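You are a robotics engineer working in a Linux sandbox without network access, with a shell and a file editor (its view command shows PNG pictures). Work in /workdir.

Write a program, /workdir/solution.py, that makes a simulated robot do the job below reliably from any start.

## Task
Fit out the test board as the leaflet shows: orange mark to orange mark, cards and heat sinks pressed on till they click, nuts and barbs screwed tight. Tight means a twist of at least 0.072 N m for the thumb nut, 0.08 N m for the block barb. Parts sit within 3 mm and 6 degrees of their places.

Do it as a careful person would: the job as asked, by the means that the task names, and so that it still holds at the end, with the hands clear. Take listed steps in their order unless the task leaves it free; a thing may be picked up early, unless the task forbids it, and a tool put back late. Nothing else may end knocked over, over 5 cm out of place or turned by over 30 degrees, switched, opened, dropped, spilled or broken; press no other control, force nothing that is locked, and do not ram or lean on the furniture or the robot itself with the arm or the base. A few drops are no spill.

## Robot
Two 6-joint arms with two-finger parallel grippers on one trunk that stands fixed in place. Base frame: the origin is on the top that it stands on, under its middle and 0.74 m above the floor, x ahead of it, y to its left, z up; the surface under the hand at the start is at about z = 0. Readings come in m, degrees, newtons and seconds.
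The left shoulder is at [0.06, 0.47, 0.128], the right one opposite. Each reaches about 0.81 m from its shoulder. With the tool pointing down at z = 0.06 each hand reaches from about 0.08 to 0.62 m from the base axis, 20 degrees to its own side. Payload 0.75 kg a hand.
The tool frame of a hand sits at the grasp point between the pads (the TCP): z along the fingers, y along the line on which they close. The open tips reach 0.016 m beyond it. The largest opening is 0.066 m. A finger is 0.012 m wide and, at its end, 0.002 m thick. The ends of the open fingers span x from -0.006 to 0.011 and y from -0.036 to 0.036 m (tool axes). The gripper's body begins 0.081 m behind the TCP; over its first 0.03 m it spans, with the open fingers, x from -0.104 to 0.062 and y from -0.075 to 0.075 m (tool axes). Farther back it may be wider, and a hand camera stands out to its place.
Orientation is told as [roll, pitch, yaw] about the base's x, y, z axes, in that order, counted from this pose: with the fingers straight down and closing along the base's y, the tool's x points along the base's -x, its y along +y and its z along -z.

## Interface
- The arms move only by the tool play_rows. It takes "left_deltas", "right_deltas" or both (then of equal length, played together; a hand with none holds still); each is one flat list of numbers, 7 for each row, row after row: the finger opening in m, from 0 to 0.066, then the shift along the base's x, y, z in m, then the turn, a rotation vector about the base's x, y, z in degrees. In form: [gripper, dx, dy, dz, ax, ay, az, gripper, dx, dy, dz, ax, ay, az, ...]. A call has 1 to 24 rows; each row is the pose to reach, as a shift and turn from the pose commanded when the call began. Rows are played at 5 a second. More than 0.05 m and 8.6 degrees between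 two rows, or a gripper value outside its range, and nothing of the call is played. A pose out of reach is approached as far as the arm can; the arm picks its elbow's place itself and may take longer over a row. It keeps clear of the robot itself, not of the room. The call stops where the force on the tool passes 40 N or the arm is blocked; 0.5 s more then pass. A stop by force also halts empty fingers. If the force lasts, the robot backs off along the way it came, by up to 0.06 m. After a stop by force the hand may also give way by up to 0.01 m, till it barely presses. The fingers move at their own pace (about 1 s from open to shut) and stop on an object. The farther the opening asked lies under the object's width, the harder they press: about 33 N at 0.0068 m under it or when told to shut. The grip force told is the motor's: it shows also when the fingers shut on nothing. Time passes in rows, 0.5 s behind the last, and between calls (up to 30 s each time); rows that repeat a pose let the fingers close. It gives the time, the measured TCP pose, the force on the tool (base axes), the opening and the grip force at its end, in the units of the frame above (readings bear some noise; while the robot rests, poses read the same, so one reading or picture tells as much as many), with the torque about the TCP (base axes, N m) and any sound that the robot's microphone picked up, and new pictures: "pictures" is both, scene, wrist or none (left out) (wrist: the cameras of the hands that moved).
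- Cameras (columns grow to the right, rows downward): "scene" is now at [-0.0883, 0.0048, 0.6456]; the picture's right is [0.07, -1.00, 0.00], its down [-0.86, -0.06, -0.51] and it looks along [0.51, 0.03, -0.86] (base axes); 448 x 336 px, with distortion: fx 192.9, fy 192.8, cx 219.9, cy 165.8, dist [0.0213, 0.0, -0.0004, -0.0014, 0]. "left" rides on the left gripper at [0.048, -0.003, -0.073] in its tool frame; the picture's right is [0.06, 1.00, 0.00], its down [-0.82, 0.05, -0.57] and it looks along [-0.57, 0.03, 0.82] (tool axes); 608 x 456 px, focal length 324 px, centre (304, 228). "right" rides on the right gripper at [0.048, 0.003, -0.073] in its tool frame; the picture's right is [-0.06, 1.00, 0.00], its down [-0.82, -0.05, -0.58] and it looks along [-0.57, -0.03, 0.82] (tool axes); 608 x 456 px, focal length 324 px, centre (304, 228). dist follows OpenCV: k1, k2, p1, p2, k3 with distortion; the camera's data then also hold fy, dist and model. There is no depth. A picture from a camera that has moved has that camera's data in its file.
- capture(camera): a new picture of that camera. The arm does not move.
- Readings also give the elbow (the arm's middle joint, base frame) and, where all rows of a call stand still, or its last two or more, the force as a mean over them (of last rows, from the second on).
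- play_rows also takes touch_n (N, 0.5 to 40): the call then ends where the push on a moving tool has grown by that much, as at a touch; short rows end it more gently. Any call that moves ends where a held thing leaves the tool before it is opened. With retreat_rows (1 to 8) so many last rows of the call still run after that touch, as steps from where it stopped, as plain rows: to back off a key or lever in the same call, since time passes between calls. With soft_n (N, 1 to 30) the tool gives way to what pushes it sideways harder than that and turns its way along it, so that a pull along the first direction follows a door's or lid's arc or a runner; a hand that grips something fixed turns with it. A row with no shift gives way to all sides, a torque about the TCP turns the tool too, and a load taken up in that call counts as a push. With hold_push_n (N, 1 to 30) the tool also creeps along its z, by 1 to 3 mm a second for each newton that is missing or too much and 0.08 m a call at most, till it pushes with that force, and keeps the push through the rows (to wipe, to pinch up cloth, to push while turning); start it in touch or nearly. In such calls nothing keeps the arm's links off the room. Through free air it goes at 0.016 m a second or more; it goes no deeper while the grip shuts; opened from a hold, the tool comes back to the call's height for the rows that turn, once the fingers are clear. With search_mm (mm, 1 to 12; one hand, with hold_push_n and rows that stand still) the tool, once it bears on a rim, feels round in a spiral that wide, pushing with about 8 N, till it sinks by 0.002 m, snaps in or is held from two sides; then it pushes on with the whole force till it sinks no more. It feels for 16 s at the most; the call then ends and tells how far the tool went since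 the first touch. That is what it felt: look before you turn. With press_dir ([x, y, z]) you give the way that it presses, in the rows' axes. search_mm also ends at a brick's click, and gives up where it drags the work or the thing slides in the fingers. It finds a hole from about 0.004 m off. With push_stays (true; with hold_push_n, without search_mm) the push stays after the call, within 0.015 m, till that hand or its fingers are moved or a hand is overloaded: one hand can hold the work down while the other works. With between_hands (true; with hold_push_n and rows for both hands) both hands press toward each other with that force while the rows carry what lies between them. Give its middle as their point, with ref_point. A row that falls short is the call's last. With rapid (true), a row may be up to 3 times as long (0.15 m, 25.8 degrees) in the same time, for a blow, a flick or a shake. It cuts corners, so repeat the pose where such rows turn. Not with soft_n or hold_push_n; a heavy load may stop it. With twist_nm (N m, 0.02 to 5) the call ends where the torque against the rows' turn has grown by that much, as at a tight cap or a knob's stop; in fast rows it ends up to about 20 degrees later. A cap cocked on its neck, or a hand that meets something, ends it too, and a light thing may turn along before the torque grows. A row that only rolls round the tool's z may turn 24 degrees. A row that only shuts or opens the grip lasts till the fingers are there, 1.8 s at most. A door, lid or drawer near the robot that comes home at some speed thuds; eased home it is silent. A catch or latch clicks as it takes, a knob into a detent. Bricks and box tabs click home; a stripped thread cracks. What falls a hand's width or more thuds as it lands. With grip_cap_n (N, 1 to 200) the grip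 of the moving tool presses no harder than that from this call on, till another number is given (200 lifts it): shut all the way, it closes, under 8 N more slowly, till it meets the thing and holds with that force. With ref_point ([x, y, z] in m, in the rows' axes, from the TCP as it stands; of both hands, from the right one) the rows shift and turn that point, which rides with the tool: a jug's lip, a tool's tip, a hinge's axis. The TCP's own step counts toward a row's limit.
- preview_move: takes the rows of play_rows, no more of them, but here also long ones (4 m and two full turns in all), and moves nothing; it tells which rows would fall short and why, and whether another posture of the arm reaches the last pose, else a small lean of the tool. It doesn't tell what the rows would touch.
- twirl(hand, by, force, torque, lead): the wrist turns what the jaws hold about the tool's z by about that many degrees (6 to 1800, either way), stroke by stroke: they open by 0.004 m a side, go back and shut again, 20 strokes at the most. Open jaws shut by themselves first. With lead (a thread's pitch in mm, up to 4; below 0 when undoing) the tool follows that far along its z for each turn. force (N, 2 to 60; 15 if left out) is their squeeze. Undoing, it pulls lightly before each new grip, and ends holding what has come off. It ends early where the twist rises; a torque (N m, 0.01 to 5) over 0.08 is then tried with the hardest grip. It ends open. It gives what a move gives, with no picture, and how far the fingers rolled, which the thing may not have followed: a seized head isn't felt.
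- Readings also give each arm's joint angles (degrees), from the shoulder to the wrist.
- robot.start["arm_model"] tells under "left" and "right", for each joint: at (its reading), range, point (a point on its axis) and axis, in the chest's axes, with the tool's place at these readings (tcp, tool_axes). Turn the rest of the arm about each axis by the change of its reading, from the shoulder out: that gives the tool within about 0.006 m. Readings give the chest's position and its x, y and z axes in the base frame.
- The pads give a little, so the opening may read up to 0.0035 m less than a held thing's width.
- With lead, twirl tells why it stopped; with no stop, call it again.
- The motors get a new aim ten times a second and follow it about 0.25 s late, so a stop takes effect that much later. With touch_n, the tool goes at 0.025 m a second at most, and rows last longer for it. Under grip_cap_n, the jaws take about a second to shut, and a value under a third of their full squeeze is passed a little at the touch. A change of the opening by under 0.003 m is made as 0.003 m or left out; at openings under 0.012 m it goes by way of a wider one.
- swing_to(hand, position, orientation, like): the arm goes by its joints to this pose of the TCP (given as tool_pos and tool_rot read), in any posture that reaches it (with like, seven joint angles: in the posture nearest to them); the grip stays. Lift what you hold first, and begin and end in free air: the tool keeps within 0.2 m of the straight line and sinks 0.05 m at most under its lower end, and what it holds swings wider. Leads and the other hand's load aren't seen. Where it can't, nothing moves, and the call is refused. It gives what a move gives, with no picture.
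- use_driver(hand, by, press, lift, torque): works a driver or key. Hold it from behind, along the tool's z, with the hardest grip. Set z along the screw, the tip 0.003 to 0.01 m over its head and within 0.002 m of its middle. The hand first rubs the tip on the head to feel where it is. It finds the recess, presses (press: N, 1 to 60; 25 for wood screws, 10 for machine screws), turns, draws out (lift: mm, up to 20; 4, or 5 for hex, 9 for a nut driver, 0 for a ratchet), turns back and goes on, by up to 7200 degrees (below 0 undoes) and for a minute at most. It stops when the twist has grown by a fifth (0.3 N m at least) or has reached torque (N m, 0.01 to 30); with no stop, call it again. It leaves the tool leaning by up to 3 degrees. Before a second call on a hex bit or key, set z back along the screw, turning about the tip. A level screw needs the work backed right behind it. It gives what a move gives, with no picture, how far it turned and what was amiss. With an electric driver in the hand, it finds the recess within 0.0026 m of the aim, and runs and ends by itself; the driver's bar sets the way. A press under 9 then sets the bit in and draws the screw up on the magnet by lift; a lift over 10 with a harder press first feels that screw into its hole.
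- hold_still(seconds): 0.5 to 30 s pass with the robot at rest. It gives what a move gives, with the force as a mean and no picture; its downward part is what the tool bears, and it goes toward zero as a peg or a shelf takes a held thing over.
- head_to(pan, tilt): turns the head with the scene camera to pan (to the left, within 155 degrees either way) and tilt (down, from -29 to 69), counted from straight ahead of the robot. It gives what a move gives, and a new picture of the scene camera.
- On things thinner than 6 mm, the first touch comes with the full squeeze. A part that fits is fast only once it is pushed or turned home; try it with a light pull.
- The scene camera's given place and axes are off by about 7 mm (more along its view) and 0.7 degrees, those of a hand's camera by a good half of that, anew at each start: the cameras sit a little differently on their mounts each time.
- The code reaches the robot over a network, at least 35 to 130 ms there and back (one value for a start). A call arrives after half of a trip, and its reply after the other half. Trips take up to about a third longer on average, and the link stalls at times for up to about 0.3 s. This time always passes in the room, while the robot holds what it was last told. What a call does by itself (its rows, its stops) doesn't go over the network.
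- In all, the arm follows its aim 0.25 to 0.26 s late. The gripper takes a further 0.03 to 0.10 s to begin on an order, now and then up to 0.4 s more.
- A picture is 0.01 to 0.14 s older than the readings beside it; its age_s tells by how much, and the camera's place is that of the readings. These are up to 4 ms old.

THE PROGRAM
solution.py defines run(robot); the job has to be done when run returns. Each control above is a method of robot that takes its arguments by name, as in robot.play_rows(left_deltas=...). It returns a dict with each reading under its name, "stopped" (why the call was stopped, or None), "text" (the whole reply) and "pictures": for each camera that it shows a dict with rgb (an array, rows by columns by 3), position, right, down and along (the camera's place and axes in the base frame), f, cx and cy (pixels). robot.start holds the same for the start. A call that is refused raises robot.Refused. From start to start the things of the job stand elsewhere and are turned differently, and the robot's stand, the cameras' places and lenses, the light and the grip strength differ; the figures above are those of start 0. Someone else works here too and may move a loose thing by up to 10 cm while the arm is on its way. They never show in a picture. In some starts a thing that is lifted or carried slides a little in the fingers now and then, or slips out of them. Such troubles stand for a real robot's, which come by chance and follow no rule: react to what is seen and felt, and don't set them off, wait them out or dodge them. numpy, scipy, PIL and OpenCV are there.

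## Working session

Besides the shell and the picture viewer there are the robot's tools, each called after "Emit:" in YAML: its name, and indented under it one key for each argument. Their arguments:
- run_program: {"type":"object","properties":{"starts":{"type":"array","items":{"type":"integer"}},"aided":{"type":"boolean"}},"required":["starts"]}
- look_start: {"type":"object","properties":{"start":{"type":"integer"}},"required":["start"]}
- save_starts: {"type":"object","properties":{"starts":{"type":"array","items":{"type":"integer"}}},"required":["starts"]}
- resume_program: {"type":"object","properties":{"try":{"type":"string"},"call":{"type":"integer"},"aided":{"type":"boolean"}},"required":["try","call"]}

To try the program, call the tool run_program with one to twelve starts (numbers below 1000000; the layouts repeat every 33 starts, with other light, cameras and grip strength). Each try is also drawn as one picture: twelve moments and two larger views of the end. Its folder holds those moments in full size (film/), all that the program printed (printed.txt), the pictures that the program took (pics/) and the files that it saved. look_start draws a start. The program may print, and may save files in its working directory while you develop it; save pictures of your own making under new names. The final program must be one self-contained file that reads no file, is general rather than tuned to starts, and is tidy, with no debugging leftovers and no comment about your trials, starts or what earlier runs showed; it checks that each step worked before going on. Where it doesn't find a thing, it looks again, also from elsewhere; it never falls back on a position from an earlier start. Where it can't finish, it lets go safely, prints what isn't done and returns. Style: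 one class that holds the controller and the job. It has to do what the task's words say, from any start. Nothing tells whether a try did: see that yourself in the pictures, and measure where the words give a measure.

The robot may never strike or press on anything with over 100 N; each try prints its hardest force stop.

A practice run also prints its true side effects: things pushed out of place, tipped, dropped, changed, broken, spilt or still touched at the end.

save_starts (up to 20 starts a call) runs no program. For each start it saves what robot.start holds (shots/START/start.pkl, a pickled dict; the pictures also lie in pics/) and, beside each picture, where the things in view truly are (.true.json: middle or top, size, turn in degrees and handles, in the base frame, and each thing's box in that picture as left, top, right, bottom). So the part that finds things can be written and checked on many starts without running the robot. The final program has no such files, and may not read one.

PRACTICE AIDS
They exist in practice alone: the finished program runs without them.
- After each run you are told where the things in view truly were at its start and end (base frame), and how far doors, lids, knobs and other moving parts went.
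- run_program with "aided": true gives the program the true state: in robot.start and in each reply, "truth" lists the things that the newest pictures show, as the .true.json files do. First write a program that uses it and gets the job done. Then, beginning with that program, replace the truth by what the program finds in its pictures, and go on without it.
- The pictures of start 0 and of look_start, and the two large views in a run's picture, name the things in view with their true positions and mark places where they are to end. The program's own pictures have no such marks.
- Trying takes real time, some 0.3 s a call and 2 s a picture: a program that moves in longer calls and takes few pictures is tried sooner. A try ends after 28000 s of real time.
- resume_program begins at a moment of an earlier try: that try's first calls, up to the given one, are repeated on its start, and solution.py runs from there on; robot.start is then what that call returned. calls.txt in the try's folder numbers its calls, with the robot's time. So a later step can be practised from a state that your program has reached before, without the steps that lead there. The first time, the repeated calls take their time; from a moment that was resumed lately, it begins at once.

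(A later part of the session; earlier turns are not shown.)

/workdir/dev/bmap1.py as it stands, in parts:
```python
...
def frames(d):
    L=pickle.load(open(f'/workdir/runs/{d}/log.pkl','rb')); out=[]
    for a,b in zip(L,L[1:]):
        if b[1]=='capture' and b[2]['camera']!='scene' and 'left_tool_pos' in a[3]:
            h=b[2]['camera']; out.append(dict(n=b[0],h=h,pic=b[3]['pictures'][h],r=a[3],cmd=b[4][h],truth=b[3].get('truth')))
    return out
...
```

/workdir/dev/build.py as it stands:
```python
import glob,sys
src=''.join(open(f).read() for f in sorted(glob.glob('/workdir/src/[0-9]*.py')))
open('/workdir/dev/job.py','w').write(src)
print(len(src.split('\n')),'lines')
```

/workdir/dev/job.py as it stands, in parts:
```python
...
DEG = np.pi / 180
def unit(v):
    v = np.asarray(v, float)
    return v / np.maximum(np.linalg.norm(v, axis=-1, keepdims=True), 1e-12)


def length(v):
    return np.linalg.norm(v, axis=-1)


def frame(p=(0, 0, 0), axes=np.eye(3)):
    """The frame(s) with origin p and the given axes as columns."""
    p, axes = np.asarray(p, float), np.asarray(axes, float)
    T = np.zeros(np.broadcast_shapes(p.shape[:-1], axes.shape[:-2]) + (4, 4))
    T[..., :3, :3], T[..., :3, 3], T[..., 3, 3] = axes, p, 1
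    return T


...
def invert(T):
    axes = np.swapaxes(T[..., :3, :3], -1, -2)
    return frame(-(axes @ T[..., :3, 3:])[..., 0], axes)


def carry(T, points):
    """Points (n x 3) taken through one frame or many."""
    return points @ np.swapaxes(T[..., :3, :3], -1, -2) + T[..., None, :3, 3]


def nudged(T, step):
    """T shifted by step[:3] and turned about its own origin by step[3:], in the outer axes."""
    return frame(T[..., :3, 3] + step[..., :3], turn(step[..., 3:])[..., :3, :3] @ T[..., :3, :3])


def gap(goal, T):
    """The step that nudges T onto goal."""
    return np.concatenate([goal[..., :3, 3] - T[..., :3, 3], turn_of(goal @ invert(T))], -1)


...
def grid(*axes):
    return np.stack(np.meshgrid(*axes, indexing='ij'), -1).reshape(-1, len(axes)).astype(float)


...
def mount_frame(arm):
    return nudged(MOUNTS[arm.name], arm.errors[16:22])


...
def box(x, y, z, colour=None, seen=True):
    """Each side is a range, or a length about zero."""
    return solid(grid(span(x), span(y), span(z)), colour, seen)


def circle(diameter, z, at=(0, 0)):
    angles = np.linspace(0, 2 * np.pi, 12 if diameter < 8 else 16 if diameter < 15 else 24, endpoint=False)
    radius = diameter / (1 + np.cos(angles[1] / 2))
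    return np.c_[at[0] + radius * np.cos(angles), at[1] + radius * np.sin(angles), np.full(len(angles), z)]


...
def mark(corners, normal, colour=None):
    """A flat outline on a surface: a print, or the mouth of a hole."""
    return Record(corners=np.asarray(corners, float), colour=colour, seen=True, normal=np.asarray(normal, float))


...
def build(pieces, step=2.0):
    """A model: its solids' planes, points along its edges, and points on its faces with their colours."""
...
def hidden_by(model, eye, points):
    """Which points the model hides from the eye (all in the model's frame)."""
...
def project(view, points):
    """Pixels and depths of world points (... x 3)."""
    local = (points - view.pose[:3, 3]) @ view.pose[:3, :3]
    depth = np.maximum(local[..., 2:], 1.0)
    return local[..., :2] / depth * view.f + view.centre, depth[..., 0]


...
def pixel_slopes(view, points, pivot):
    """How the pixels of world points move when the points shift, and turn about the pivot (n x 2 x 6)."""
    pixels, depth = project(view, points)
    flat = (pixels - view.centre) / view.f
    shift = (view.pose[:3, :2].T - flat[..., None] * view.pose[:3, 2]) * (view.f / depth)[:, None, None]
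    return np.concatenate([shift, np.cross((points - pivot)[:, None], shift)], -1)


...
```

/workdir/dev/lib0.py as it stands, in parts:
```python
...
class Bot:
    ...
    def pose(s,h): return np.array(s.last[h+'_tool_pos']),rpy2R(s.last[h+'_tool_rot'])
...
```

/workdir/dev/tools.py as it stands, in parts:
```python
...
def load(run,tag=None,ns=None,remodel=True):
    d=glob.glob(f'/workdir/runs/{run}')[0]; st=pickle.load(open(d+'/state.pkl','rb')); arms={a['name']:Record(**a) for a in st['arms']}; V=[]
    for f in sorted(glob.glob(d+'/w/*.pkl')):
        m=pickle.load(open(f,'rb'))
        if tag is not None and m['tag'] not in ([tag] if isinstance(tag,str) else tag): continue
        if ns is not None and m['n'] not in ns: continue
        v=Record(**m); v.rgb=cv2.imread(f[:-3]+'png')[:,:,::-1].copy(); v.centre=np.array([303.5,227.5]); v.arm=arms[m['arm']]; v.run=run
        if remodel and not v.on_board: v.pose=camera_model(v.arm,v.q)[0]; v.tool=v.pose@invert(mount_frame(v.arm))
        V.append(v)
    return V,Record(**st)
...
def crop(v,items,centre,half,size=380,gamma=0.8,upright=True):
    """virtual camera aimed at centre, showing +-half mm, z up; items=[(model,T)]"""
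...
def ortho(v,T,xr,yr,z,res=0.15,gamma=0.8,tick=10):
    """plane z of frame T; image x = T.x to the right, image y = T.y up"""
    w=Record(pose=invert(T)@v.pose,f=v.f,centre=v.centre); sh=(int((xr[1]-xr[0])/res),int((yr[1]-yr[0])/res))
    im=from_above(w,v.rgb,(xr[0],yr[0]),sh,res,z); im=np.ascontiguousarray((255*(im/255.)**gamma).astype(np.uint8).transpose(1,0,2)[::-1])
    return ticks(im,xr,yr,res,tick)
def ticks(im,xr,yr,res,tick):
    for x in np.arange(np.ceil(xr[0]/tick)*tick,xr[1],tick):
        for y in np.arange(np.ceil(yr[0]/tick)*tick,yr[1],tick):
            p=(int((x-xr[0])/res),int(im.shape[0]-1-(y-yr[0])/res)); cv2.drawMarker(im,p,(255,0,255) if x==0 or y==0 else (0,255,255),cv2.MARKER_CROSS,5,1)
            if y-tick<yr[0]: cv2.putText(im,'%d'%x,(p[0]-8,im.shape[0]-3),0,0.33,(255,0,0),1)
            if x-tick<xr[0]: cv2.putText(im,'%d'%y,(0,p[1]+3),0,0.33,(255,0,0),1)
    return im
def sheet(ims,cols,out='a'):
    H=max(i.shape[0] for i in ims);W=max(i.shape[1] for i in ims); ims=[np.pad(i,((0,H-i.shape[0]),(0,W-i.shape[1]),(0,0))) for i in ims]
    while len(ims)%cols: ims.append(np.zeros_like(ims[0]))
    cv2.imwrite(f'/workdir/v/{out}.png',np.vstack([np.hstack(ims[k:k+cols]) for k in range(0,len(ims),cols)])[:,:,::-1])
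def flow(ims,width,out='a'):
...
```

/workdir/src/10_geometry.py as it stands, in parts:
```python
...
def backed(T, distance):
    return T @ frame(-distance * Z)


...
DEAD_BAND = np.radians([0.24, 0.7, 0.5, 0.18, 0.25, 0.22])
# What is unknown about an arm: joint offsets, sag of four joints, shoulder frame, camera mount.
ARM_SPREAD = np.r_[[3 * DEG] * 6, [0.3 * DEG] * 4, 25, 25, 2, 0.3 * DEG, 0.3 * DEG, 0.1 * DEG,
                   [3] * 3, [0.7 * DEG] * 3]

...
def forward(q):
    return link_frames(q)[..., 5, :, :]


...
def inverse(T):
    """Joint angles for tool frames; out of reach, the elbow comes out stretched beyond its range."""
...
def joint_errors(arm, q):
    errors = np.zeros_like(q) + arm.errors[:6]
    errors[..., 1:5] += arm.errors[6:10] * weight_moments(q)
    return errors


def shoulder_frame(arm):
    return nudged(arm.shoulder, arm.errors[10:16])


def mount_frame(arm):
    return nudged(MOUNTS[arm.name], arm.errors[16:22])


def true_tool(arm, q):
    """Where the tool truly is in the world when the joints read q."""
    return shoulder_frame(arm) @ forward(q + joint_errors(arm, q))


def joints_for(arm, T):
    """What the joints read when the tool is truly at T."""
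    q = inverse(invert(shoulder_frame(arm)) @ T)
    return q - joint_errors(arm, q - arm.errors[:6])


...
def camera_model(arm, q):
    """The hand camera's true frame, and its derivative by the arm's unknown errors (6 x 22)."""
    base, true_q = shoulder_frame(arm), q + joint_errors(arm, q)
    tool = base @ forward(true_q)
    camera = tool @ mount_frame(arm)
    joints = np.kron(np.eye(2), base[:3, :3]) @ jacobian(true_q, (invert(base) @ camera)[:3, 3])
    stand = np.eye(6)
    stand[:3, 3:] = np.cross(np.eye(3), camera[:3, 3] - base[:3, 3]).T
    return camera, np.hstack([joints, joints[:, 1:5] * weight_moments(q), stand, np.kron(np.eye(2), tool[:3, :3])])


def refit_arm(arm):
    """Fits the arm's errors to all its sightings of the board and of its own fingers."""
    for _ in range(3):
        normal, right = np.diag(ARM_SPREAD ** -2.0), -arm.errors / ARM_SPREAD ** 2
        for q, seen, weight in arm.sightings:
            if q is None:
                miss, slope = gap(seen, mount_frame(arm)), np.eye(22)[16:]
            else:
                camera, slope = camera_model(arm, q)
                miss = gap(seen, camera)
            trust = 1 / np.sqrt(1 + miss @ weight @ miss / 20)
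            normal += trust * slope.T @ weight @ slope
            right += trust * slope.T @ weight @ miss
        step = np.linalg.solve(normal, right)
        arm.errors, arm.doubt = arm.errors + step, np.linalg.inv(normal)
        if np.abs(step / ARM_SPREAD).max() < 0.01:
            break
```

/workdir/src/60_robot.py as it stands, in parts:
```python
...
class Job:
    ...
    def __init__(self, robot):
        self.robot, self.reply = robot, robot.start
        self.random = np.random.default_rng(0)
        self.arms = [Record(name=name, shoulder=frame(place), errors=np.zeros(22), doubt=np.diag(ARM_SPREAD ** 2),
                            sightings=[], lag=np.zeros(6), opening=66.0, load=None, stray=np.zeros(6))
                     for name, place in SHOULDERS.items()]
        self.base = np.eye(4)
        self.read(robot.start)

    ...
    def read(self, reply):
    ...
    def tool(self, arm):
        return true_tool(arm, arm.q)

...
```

View /workdir/v/a.png

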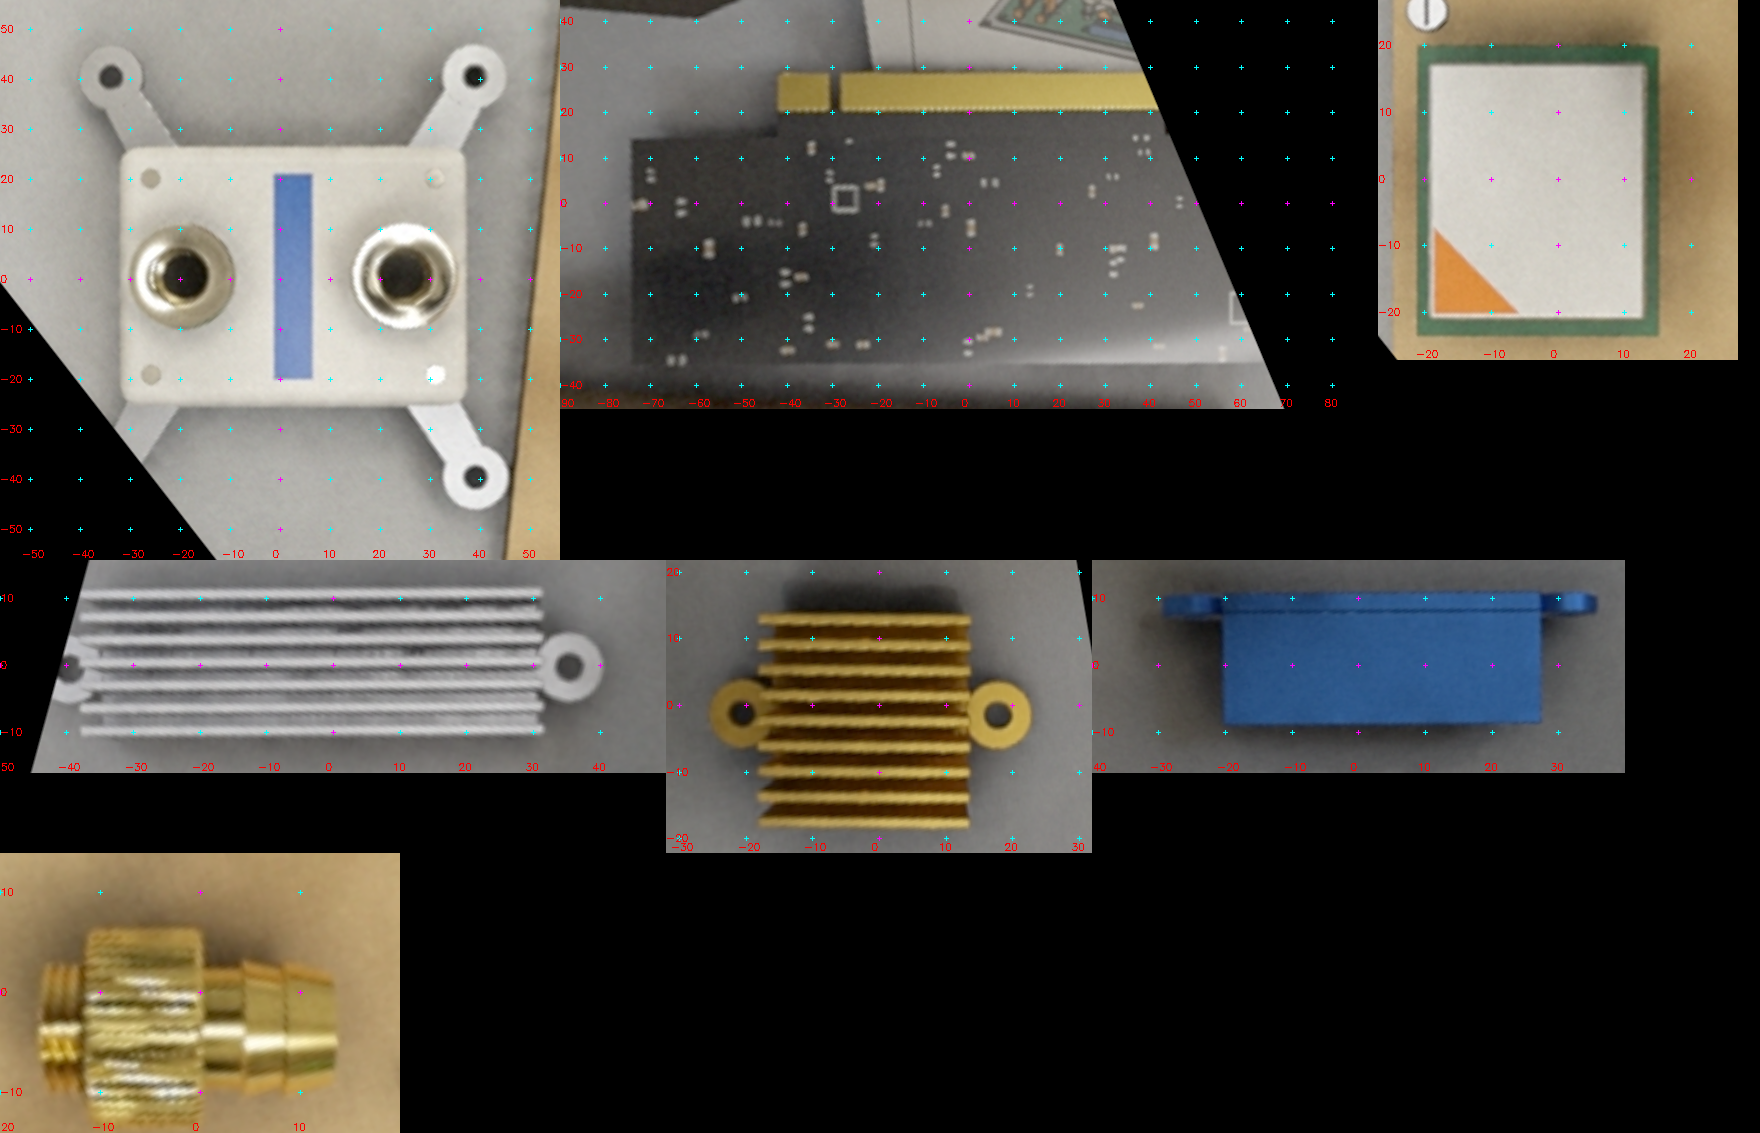

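```bash
cd /workdir/src
cat > 35_fit.py <<'E'


# ------------------------------------------------------------------------------------ fitting models to pictures

def tone_of(view):
    """The picture on a scale on which an edge is as strong in shade as in light, and its grain."""
    if not hasattr(view, 'tone'):
        view.tone = cv2.GaussianBlur(np.log(view.rgb.astype(np.float32) + 25), (0, 0), 0.7)
        view.grain = max(0.004, float(np.median(length(view.tone[2::4, ::4] - view.tone[:-2:4, ::4]))) / 2)
    return view.tone


def fingers_of(view):
    """The view's own fingers, as models with their frames."""
    if view.arm is None:
        return []
    return [(FINGERS[side], view.tool @ frame(side * view.width / 2 * Y)) for side in (-1, 1)]


def unhidden(view, points, blockers):
    pixels, depth = project(view, points)
    clear = (depth > 20) & ((pixels > 3) & (pixels < np.array(view.rgb.shape[1::-1]) - 4)).all(1)
    for model, T in blockers:
        back = invert(T)
        clear[clear] = ~hidden_by(model, (back @ view.pose)[:3, 3], carry(back, points[clear]))
    return clear


def edges_in_view(model, T, view, blockers=()):
    """The model's visible edge points: places, pixels, normals in the picture, and lengths in pixels."""
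    edges = model.edges
    sight = unit((invert(T) @ view.pose)[:3, 3] - edges[:, :3])
    left, right = (sight * edges[:, 6:9]).sum(1), (sight * edges[:, 9:12]).sum(1)
    edges = edges[np.where(edges[:, 12] > 0, left * right < 0, np.maximum(left, right) > 0.12)]
    edges = edges[unhidden(view, carry(T, edges[:, :3]), [(model, T), *blockers])]
    points = carry(T, edges[:, :3])
    pixels = project(view, points)[0]
    along = project(view, points + (edges[:, 3:6] * edges[:, 13:]) @ T[:3, :3].T)[0] - pixels
    return points, pixels, unit(along)[:, ::-1] * (1, -1), length(along)


def edge_profiles(view, pixels, normals, reach):
    """The edges that cross each point's normal within reach: offsets and strengths from 0 to 1."""
    offsets = np.arange(-reach - 2, reach + 3, dtype=float)
    spots = (pixels[:, None, None] + offsets[:, None, None] * normals[:, None, None]
             + np.array([-1.0, 0, 1])[:, None] * (normals[:, ::-1] * (1, -1))[:, None, None]).astype(np.float32)
    tone = cv2.remap(tone_of(view), spots.reshape(len(pixels), -1, 2), None, cv2.INTER_LINEAR,
                     borderMode=cv2.BORDER_REPLICATE).reshape(len(pixels), -1, 3, 3)
    across = length((tone[:, 2:] - tone[:, :-2]).mean(2)) / 2
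    sideways = length(tone[:, 1:-1, 2] - tone[:, 1:-1, 0])[:, 1:-1] / 2
    before, here, after = across[:, :-2], across[:, 1:-1], across[:, 2:]
    peak = (here > before) & (here >= after)
    strength = np.maximum(here - 0.8 * sideways - 0.7 * view.grain, 0) * peak
    fine = np.where(peak, (after - before) / np.maximum(4 * here - 2 * before - 2 * after, 1e-9), 0)
    return offsets[2:-2] + fine, strength / (strength + 2.5 * view.grain)


def fit_edges(sights, T, doubt, prior=None, reaches=(4, 2, 2)):
    """Lays a model's edges on those in the pictures.

    sights: (model, view, blockers) for each picture; doubt: the covariance of the prior frame.
    Gives the frame, its covariance and the share of the edges that the pictures bear out."""
    prior, stiffness = T if prior is None else prior, np.linalg.inv(doubt)
    normal, share = stiffness, 0.0
    for reach in reaches:
        rows = []
        for model, view, blockers in sights:
            points, pixels, normals, sizes = edges_in_view(model, T, view, blockers)
            if len(points):
                slopes = np.einsum('na,nai->ni', normals, pixel_slopes(view, points, T[:3, 3]))
                rows.append((slopes, sizes, *edge_profiles(view, pixels, normals, reach)))
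        if not rows:
            return T, doubt, 0.0
        slopes, sizes, offsets, strengths = (np.concatenate(column) for column in zip(*rows))
        step, pull, each = np.zeros(6), gap(prior, T), np.arange(len(slopes))
        for width in np.geomspace(0.55 * reach, 0.6, 5):
            misses = offsets - (slopes @ step)[:, None]
            votes = strengths * np.exp(-0.5 * (misses / width) ** 2)
            best = votes.argmax(1)
            weight = votes[each, best] * strengths[each, best] * sizes / 8 / 0.4 ** 2
            normal = stiffness + slopes.T @ (weight[:, None] * slopes)
            step = np.linalg.solve(normal, stiffness @ pull + slopes.T @ (weight * offsets[each, best]))
        T, share = nudged(T, step), sizes @ votes[each, best] / sizes.sum()
    return T, np.linalg.inv(normal), share


def doubt_of(shift, degrees):
    """A covariance from the spreads along and about the three axes."""
    return np.diag(np.r_[np.broadcast_to(shift, 3), np.broadcast_to(degrees, 3) * DEG] ** 2)
E
cd ..; python3 dev/build.py; cat >> dev/tools.py <<'E'
def share(model,T,V,blockers=(),w=0.6):
    a=b=0
    for v in V:
        P,px,n,s=edges_in_view(model,T,v,blockers(v) if callable(blockers) else blockers)
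        if len(P):
            o,st=edge_profiles(v,px,n,3); a+=s@(st*np.exp(-0.5*(o/w)**2)).max(1); b+=s.sum()
    return a/max(b,1)
def fingermask(v):
    return []
def dims(make,P,sets,free=None,rounds=3,span=1.2,doubt=None,step=1.5,blockers=()):
    """sets=[[T,views]]; coordinate search on the edge share"""
    P=dict(P)
    for r in range(rounds):
        m=build(make(Record(**P)),step)
        if doubt is not None:
            for s in sets: s[0]=fit_edges([(m,v,blockers(v) if callable(blockers) else blockers) for v in s[1]],s[0],doubt,reaches=(6,3,2) if r==0 else (2,2))[0]
        for k in (free or P):
            xs=P[k]+np.linspace(-1,1,7)*span*0.55**r
            sc=[np.mean([share(m,s[0],s[1],blockers,0.9 if r==0 else 0.6) for s in sets]) for m in (build(make(Record(**{**P,k:x})),step) for x in xs)]
            i=int(np.argmax(sc)); x=xs[i]
            if 0<i<6: x+=(xs[1]-xs[0])*(sc[i+1]-sc[i-1])/(4*sc[i]-2*sc[i+1]-2*sc[i-1]+1e-12)
            P[k]=round(float(x),2)
    m=build(make(Record(**P)),step); print(P,'share',[round(share(m,s[0],s[1],blockers),2) for s in sets]); return P,m
E
cat > dev/m2.py <<'E'
from tools import *
# fingers: triangulate the silhouette in the tool frame given by the kinematic calibration
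for run in ('011_start0','011_start33','011_start4'):
  V,st=load(run,'fingers')
  for a in ('left','right'):
    W=[v for v in V if v.arm.name==a]; M=mount_frame(W[0].arm); obs={}
    for v in W[:4]:
        g=cv2.GaussianBlur(v.rgb.astype(np.float32).mean(2),(0,0),0.7); tv=Record(pose=M,f=v.f,centre=v.centre)
        for s in (-1,1):
            tips=project(tv,np.array([[6,s*v.width/2,16],[-6,s*v.width/2,16]]))[0]
            if v is W[0]: print(run,a,s,v.width,tips.ravel())
V,st=load('011_start4','fingers'); ims=[]
for v in [V[0],V[2],V[3],V[6],V[8],V[9]]:
    M=mount_frame(v.arm); tv=Record(pose=M,f=v.f,centre=v.centre); im=cv2.resize((255*(v.rgb/255.)**0.5).astype(np.uint8),None,fx=3,fy=3,interpolation=cv2.INTER_CUBIC)
    for s in (-1,1):
        for p in project(tv,grid([-6,0,6],[s*v.width/2],[16,10,0,-10]))[0]: cv2.circle(im,tuple(np.round(p*3+1).astype(int)),2,(255,0,0),-1)
    ims.append(im[380:800,470:1370])
sheet(ims,2)
E
cd dev; python3 m2.py | head -4
```

```text
720 lines
011_start0 left -1 66.0 [190.07 172.02 195.51 207.95]
011_start0 left 1 66.0 [419.   185.63 408.8  219.97]
011_start0 right -1 66.0 [208.56 181.34 216.85 213.71]
011_start0 right 1 66.0 [423.13 169.65 417.52 203.53]
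```

View /workdir/v/a.png

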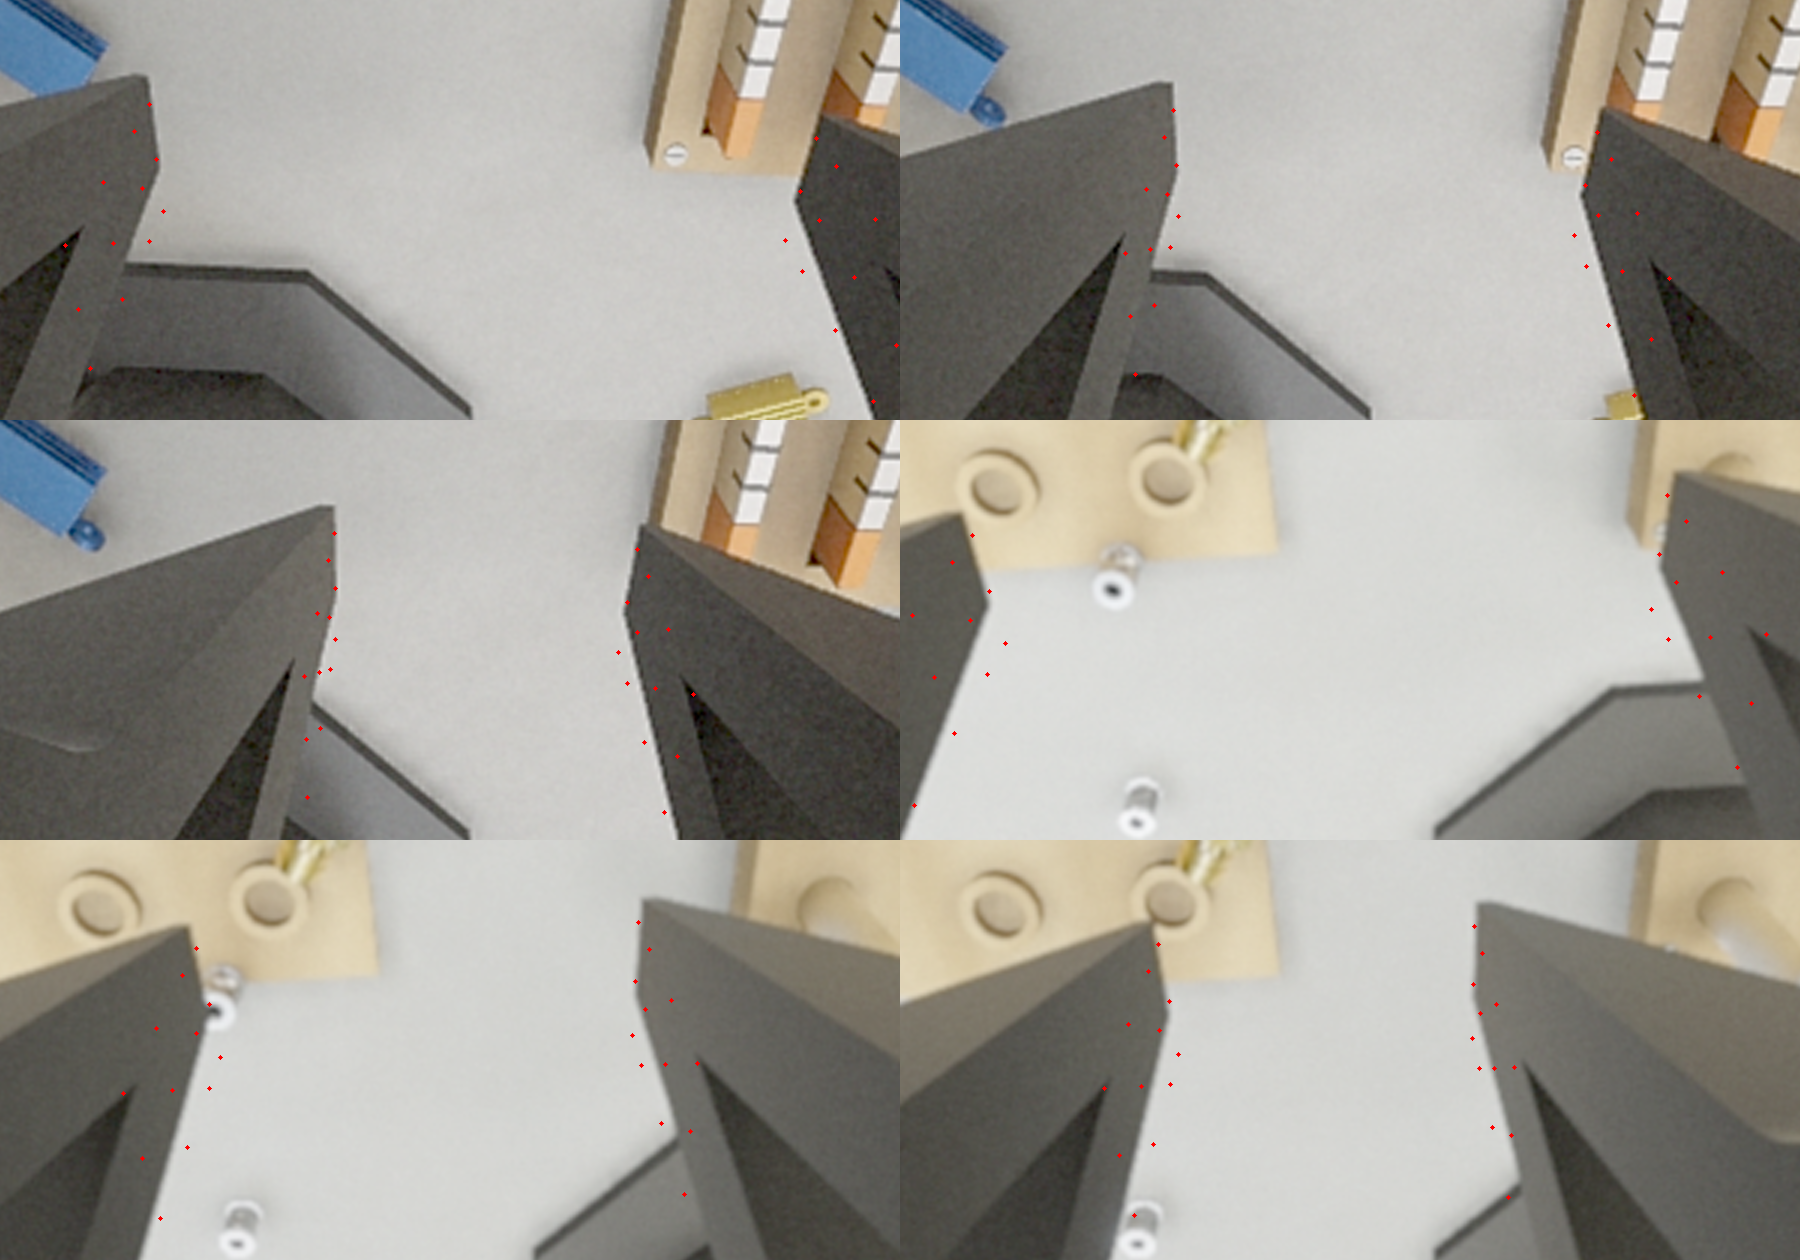

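```bash
cd /workdir/dev; cat > m3.py <<'E'
from tools import *
V,st=load('011_start33','gripper'); ims=[]
for v in V:
    T,w=pickle.load(open('/workdir/runs/011_start33/w/%03d.other'%v.n,'rb')); e=(invert(T)@v.pose)[:3,3]; print(v.n,w,e)
    if w<60 and v.n!=86: continue
    if abs(e[1])>abs(e[0]):
        s=np.sign(e[1]); ims.append(ortho(v,T@frame(axes=np.array([X,Z,-Y]).T),(-125,90),(-150,25),-s*w/2,0.25,0.4))
    else: ims.append(ortho(v,T@frame(axes=np.array([Y,Z,X]).T),(-110,110),(-150,25),0,0.25,0.4))
sheet(ims,2)
E
python3 m3.py
```

```text
83 66.0 [-225.4  122.5 -107.2]
86 14.6 [-225.19  122.04 -107.59]
91 65.5 [-134.17 -222.64 -105.81]
94 14.8 [-134.43 -222.5  -104.42]
99 66.0 [127.06 218.36 -99.92]
102 14.6 [ 126.7   218.09 -100.1 ]
```

View /workdir/v/a.png

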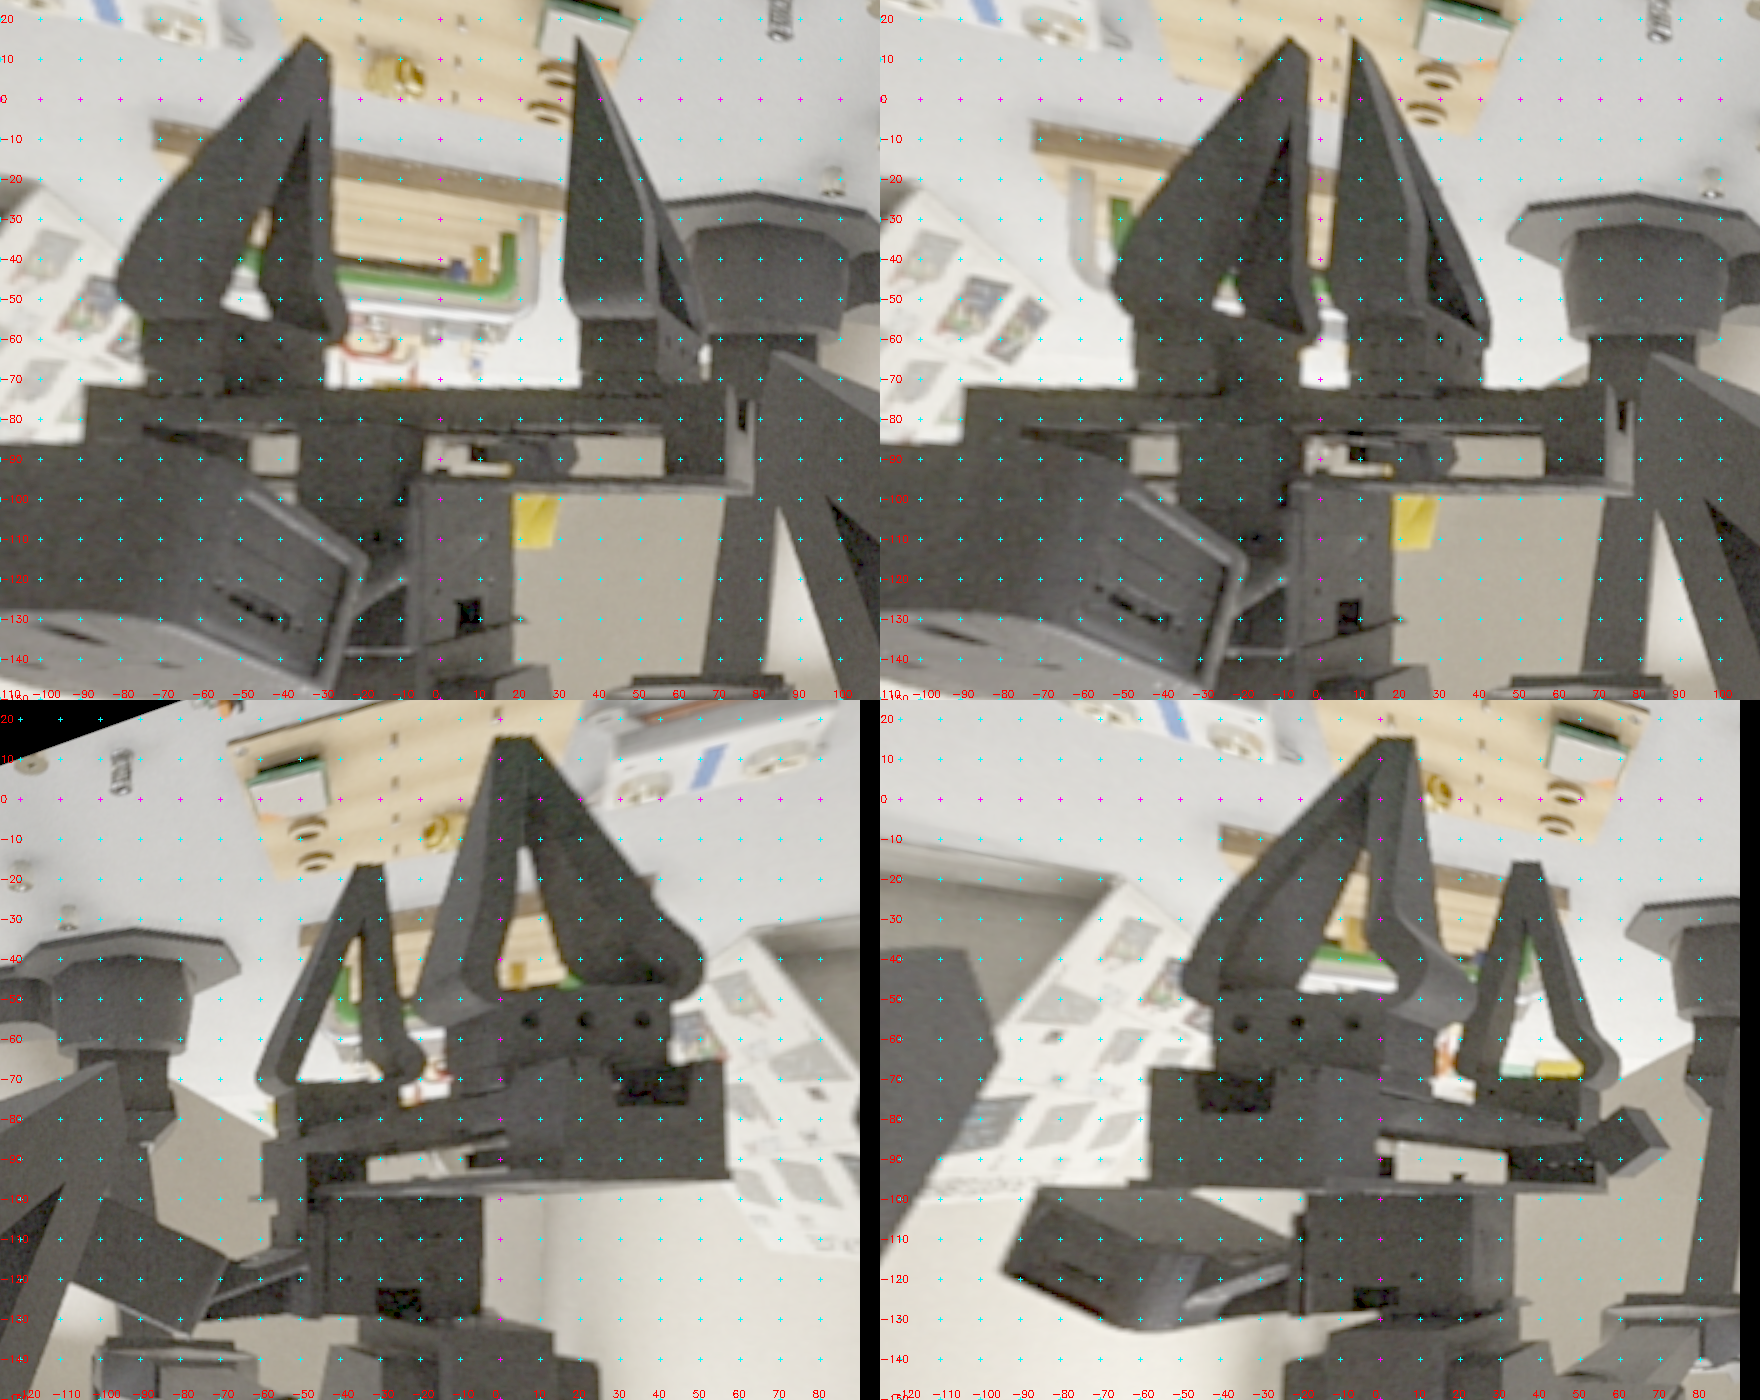

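```bash
cd /workdir/dev; cat > m4.py <<'E'
from tools import *
def lines(P,w):
    out=[box(1,1,(-300,-299),seen=False)]
    for s in (-1,1):
        S=np.array([1,s,1]); o=np.array([0,s*w/2,0])
        for a,b in [((P.x1,P.t,P.z),(P.xa,P.ya,-15)),((P.x1,P.y0,P.z),(P.x0,P.y0,P.z)),((P.x0,P.y0,P.z),(P.xc,P.yc,-30))]:
            out.append(mark(np.array([a,b])*S+o,unit((48,0,-73))))
    return out
sets=[]
for run in ('011_start0','011_start33','011_start4'):
  V,st=load(run,'fingers')
  for a in ('left','right'):
    W=[v for v in V if v.arm.name==a][:4]; M=mount_frame(W[0].arm)
    for v in W: v.pose=M
    sets.append([np.eye(4),W])
P=dict(x1=8.6,t=1.6,z=15.8,xa=15.5,ya=15,x0=-1,y0=0,xc=-14,yc=1.0)
def score(P,w):
    ms={}
    return np.mean([share(ms.setdefault(round(v.width,1),None) or ms.__setitem__(round(v.width,1),build(lines(Record(**P),v.width),2)) or ms[round(v.width,1)],T,[v],w=w) for T,W in sets for v in W])
for r,(span,w) in enumerate([(3,2),(1.5,1.5),(1,1),(0.6,0.8),(0.4,0.6),(0.3,0.6),(0.2,0.5),(0.2,0.5)]):
    for k in P:
        xs=P[k]+np.linspace(-1,1,7)*span*(1 if k in('xa','ya','xc','yc') else 0.4); P[k]=round(float(xs[np.argmax([score({**P,k:x},w) for x in xs])]),2)
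    if r:
        for s in sets: s[0]=fit_edges([(build(lines(Record(**P),v.width),2),v,()) for v in s[1]],s[0],doubt_of(0.3,(0.15,0.15,1)),np.eye(4),(6,3,2))[0]
        G=np.array([gap(s[0],np.eye(4)) for s in sets]); m=G.mean(0)
        for k,i in dict(x1=0,x0=0,xa=0,xc=0,z=2).items(): P[k]=round(P[k]+m[i],2)
        for s in sets: s[0]=nudged(s[0],-m*[1,0,1,0,0,0])
    print(P,round(score(P,w),3))
print(np.c_[G[:,:3],G[:,3:]/DEG])
sheet([crop(v,[(build(lines(Record(**P),v.width),2),T)],(3,0,5),45,600,0.6) for T,W in sets[::2] for v in W[:3:2]],3)
E
time python3 m4.py
```

```text
{'x1': 8.2, 't': 1.6, 'z': 15.8, 'xa': 15.5, 'ya': 14.0, 'x0': 0.2, 'y0': 0.0, 'xc': -11.0, 'yc': 1.0} 0.65
{'x1': np.float64(8.21), 't': 1.6, 'z': np.float64(16.84), 'xa': np.float64(14.81), 'ya': 14.5, 'x0': np.float64(-0.59), 'y0': 0.0, 'xc': np.float64(-11.19), 'yc': 1.5} 0.692
{'x1': np.float64(8.23), 't': 1.73, 'z': np.float64(16.82), 'xa': np.float64(15.03), 'ya': 14.17, 'x0': np.float64(-1.1), 'y0': 0.13, 'xc': np.float64(-11.63), 'yc': 1.5} 0.68
{'x1': np.float64(8.28), 't': 1.65, 'z': np.float64(16.75), 'xa': np.float64(15.0), 'ya': 14.37, 'x0': np.float64(-1.29), 'y0': 0.13, 'xc': np.float64(-11.66), 'yc': 1.7} 0.658
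{'x1': np.float64(8.24), 't': 1.7, 'z': np.float64(16.85), 'xa': np.float64(14.96), 'ya': 14.37, 'x0': np.float64(-1.44), 'y0': 0.18, 'xc': np.float64(-11.97), 'yc': 1.83} 0.616
{'x1': np.float64(8.21), 't': 1.7, 'z': np.float64(16.94), 'xa': np.float64(14.89), 'ya': 14.57, 'x0': np.float64(-1.59), 'y0': 0.22, 'xc': np.float64(-12.24), 'yc': 2.03} 0.625
{'x1': np.float64(8.2), 't': 1.67, 'z': np.float64(17.04), 'xa': np.float64(14.9), 'ya': 14.5, 'x0': np.float64(-1.7), 'y0': 0.25, 'xc': np.float64(-12.17), 'yc': 2.1} 0.6
{'x1': np.float64(8.22), 't': 1.7, 'z': np.float64(16.99), 'xa': np.float64(14.96), 'ya': 14.43, 'x0': np.float64(-1.76), 'y0': 0.25, 'xc': np.float64(-12.18), 'yc': 2.1} 0.61
[[-0.04  0.2   0.73  0.53 -0.13  0.15]
 [ 0.03 -0.12 -0.92 -0.17 -0.19 -0.38]
 [-0.12 -0.09  0.71  0.07 -0.07  0.13]
 [ 0.11  0.02 -0.17 -0.26 -0.03 -0.36]
 [-0.18 -0.09  0.81 -0.23 -0.08  0.29]
 [ 0.15 -0.06 -1.01 -0.02  0.1   0.12]]
real	0m23.370s
user	0m23.455s
sys	0m0.100s
```

```bash
cd /workdir; python3 - <<'E'
import re
p='src/35_fit.py'; s=open(p).read()
a=s.index('def tone_of'); b=s.index('def fingers_of')
s=s[:a]+'''def tone_of(view):
    """The picture, slightly smoothed. Also notes its grain."""
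    if not hasattr(view, 'tone'):
        view.tone = cv2.GaussianBlur(view.rgb.astype(np.float32), (0, 0), 0.7)
        view.grain = float(np.percentile(length(view.tone[2:160:2, ::4] - view.tone[:158:2, ::4]), 35)) / 2
    return view.tone


def edge_strength(view, slope, brightness):
    """From 0 to 1: how sure a slope of the tone is an edge, in shade as in light."""
    slope = np.maximum(slope - 0.7 * view.grain, 0)
    return slope / (slope + 1.5 * view.grain + 0.015 * (brightness + 25))


'''+s[b:]
s=s.replace('''    strength = np.maximum(here - 0.8 * sideways - 0.7 * view.grain, 0) * peak
''','').replace("strength / (strength + 2.5 * view.grain)","peak * edge_strength(view, here - 0.8 * sideways, tone[:, 2:-2, 1, 1])")
open(p,'w').write(s)
p='src/10_geometry.py'; s=open(p).read()
s=s.replace("shoulder frame, camera mount.","shoulder frame, hand length, camera mount.").replace("""0.1 * DEG,
                   [3] * 3""","""0.1 * DEG,
                   1, [3] * 3""").replace("arm.errors[16:22]","arm.errors[17:23]")
s=s.replace("return shoulder_frame(arm) @ forward(q + joint_errors(arm, q))","return backed(shoulder_frame(arm) @ forward(q + joint_errors(arm, q)), -arm.errors[16])")
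s=s.replace("q = inverse(invert(shoulder_frame(arm)) @ T)","q = inverse(invert(shoulder_frame(arm)) @ backed(T, arm.errors[16]))")
s=s.replace("""    tool = base @ forward(true_q)
""","""    tool = true_tool(arm, q)
""").replace("(6 x 22)","(6 x 23)").replace("stand, np.kron(np.eye(2), tool[:3, :3])])","stand,\n                              np.r_[tool[:3, 2], 0, 0, 0][:, None], np.kron(np.eye(2), tool[:3, :3])])").replace("np.eye(22)[16:]","np.eye(23)[17:]")
open(p,'w').write(s)
p='src/60_robot.py'; s=open(p).read(); s=s.replace("np.zeros(22)","np.zeros(23)"); open(p,'w').write(s)
p='dev/tools.py'; s=open(p).read(); s=s.replace("V=[]\n    for f in sorted","V=[]\n    for a in arms.values():\n        if len(a.errors)==22: a.errors=np.insert(a.errors,16,0); refit_arm(a)\n    for f in sorted"); open(p,'w').write(s)
p='dev/m4.py'; s=open(p).read(); s=s.replace("doubt_of(0.3,(0.15,0.15,1))","doubt_of((0.3,0.3,1),(0.1,0.1,1))").replace("x1=8.6,t=1.6,z=15.8,xa=15.5,ya=15,x0=-1,y0=0,xc=-14,yc=1.0","x1=8.6,t=1.6,z=16,xa=15.5,ya=14.4,x0=-1,y0=0,xc=-12,yc=1.5").replace("for k in P:\n","for k in P:\n        if k=='z': continue\n").replace(",z=2).items(): P[k]=round(P[k]+m[i],2)",").items(): P[k]=round(float(P[k]+m[i]),2)").replace("[1,0,1,0,0,0]","[1,0,0,0,0,0]"); open(p,'w').write(s)
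E
python3 dev/build.py; cd dev; python3 m4.py | tail -9; cat > m5.py <<'E'
from tools import *
V,st=load('011_start0'); V=[v for v in V if v.on_board and v.arm.name=='left']
def med(V,T,xr,yr,z,res,k=9):
    c=carry(T,np.array([[np.mean(xr),np.mean(yr),z]]))[0]; A=[]
    for v in sorted(V,key=lambda v:length(c-v.pose[:3,3])/max(0.05,abs(unit(c-v.pose[:3,3])@T[:3,2]))**2):
        px,d=project(v,carry(T,grid(xr,yr,[z])))
        if (px>0).all() and (px[:,0]<608).all() and (px[:,1]<190).all(): A.append(ortho(v,T,xr,yr,z,res,0.6,tick=1000))
        if len(A)==k: break
    return ticks(np.median(A,0).astype(np.uint8),xr,yr,res,5 if res<0.13 else 10)
I=np.eye(4); side=lambda y:frame((0,y,0),np.array([X,Z,-Y]).T); front=lambda x:frame((x,0,0),np.array([Y,Z,X]).T)
ims=[med(V,I,(-31,31),(-27,27),18,0.12,1),med(V,I,(125,150),(-40,65),23,0.2,1),med(V,I,(-80,-50),(65,110),24,0.12,1),med(V,I,(55,85),(65,110),24,0.12,1),med(V,I,(80,110),(0,95),15,0.2,5),med(V,I,(-82,-56),(-40,40),15,0.2,5)]
for n in (90,96,136,142,122,84):
    v=[v for v in V if v.n==n][0]; print(n,v.pose[:3,3])
G={v.n:v for v in V}
def face(n,c,half,zr,axis=None,res=0.1):
    v=G[n]; d=unit((v.pose[:3,3]-np.r_[c,0])*(1,1,0)) if axis is None else axis
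    return ortho(v,frame(np.r_[c,0],np.array([np.cross(Z,d),Z,d]).T),(-half,half),zr,0,res,0.6,5)
ims+=[face(90,(44,40),10,(8,62)),face(96,(44,40),10,(8,62)),face(106,(94,86),10,(8,35)),face(136,(-66,72),20,(8,42),-Y),face(142,(66,72),20,(8,42),-Y),face(122,(132,11),56,(8,40),-X,0.12)]
flow(ims,1800)
E
python3 m5.py
```

```text
726 lines
{'x1': 8.28, 't': 1.84, 'z': 16, 'xa': 15.38, 'ya': 12.9, 'x0': -1.6, 'y0': 0.04, 'xc': -12.82, 'yc': 2.63} 0.644
{'x1': 8.24, 't': 1.79, 'z': 16, 'xa': 15.31, 'ya': 12.97, 'x0': -1.67, 'y0': 0.07, 'xc': -13.02, 'yc': 2.76} 0.622
{'x1': 8.22, 't': 1.76, 'z': 16, 'xa': 15.26, 'ya': 13.04, 'x0': -1.72, 'y0': 0.1, 'xc': -13.27, 'yc': 2.83} 0.632
[[-0.05  0.01  1.11  0.09 -0.01 -0.12]
 [ 0.02 -0.14 -0.03 -0.25 -0.05 -0.44]
 [-0.17 -0.15  1.2  -0.06  0.2   0.07]
 [ 0.08  0.07  0.7  -0.17  0.18 -0.31]
 [-0.23 -0.09  1.66 -0.2   0.21  0.34]
 [ 0.05 -0.01 -0.4   0.1   0.41  0.15]]
90 [144.08  21.08 155.13]
96 [-41.32 -46.1  116.8 ]
136 [-113.15  184.44  117.45]
142 [-16.88  -6.13 108.5 ]
122 [ 55.08  20.08 148.29]
84 [ -0.46 110.9  130.81]
```

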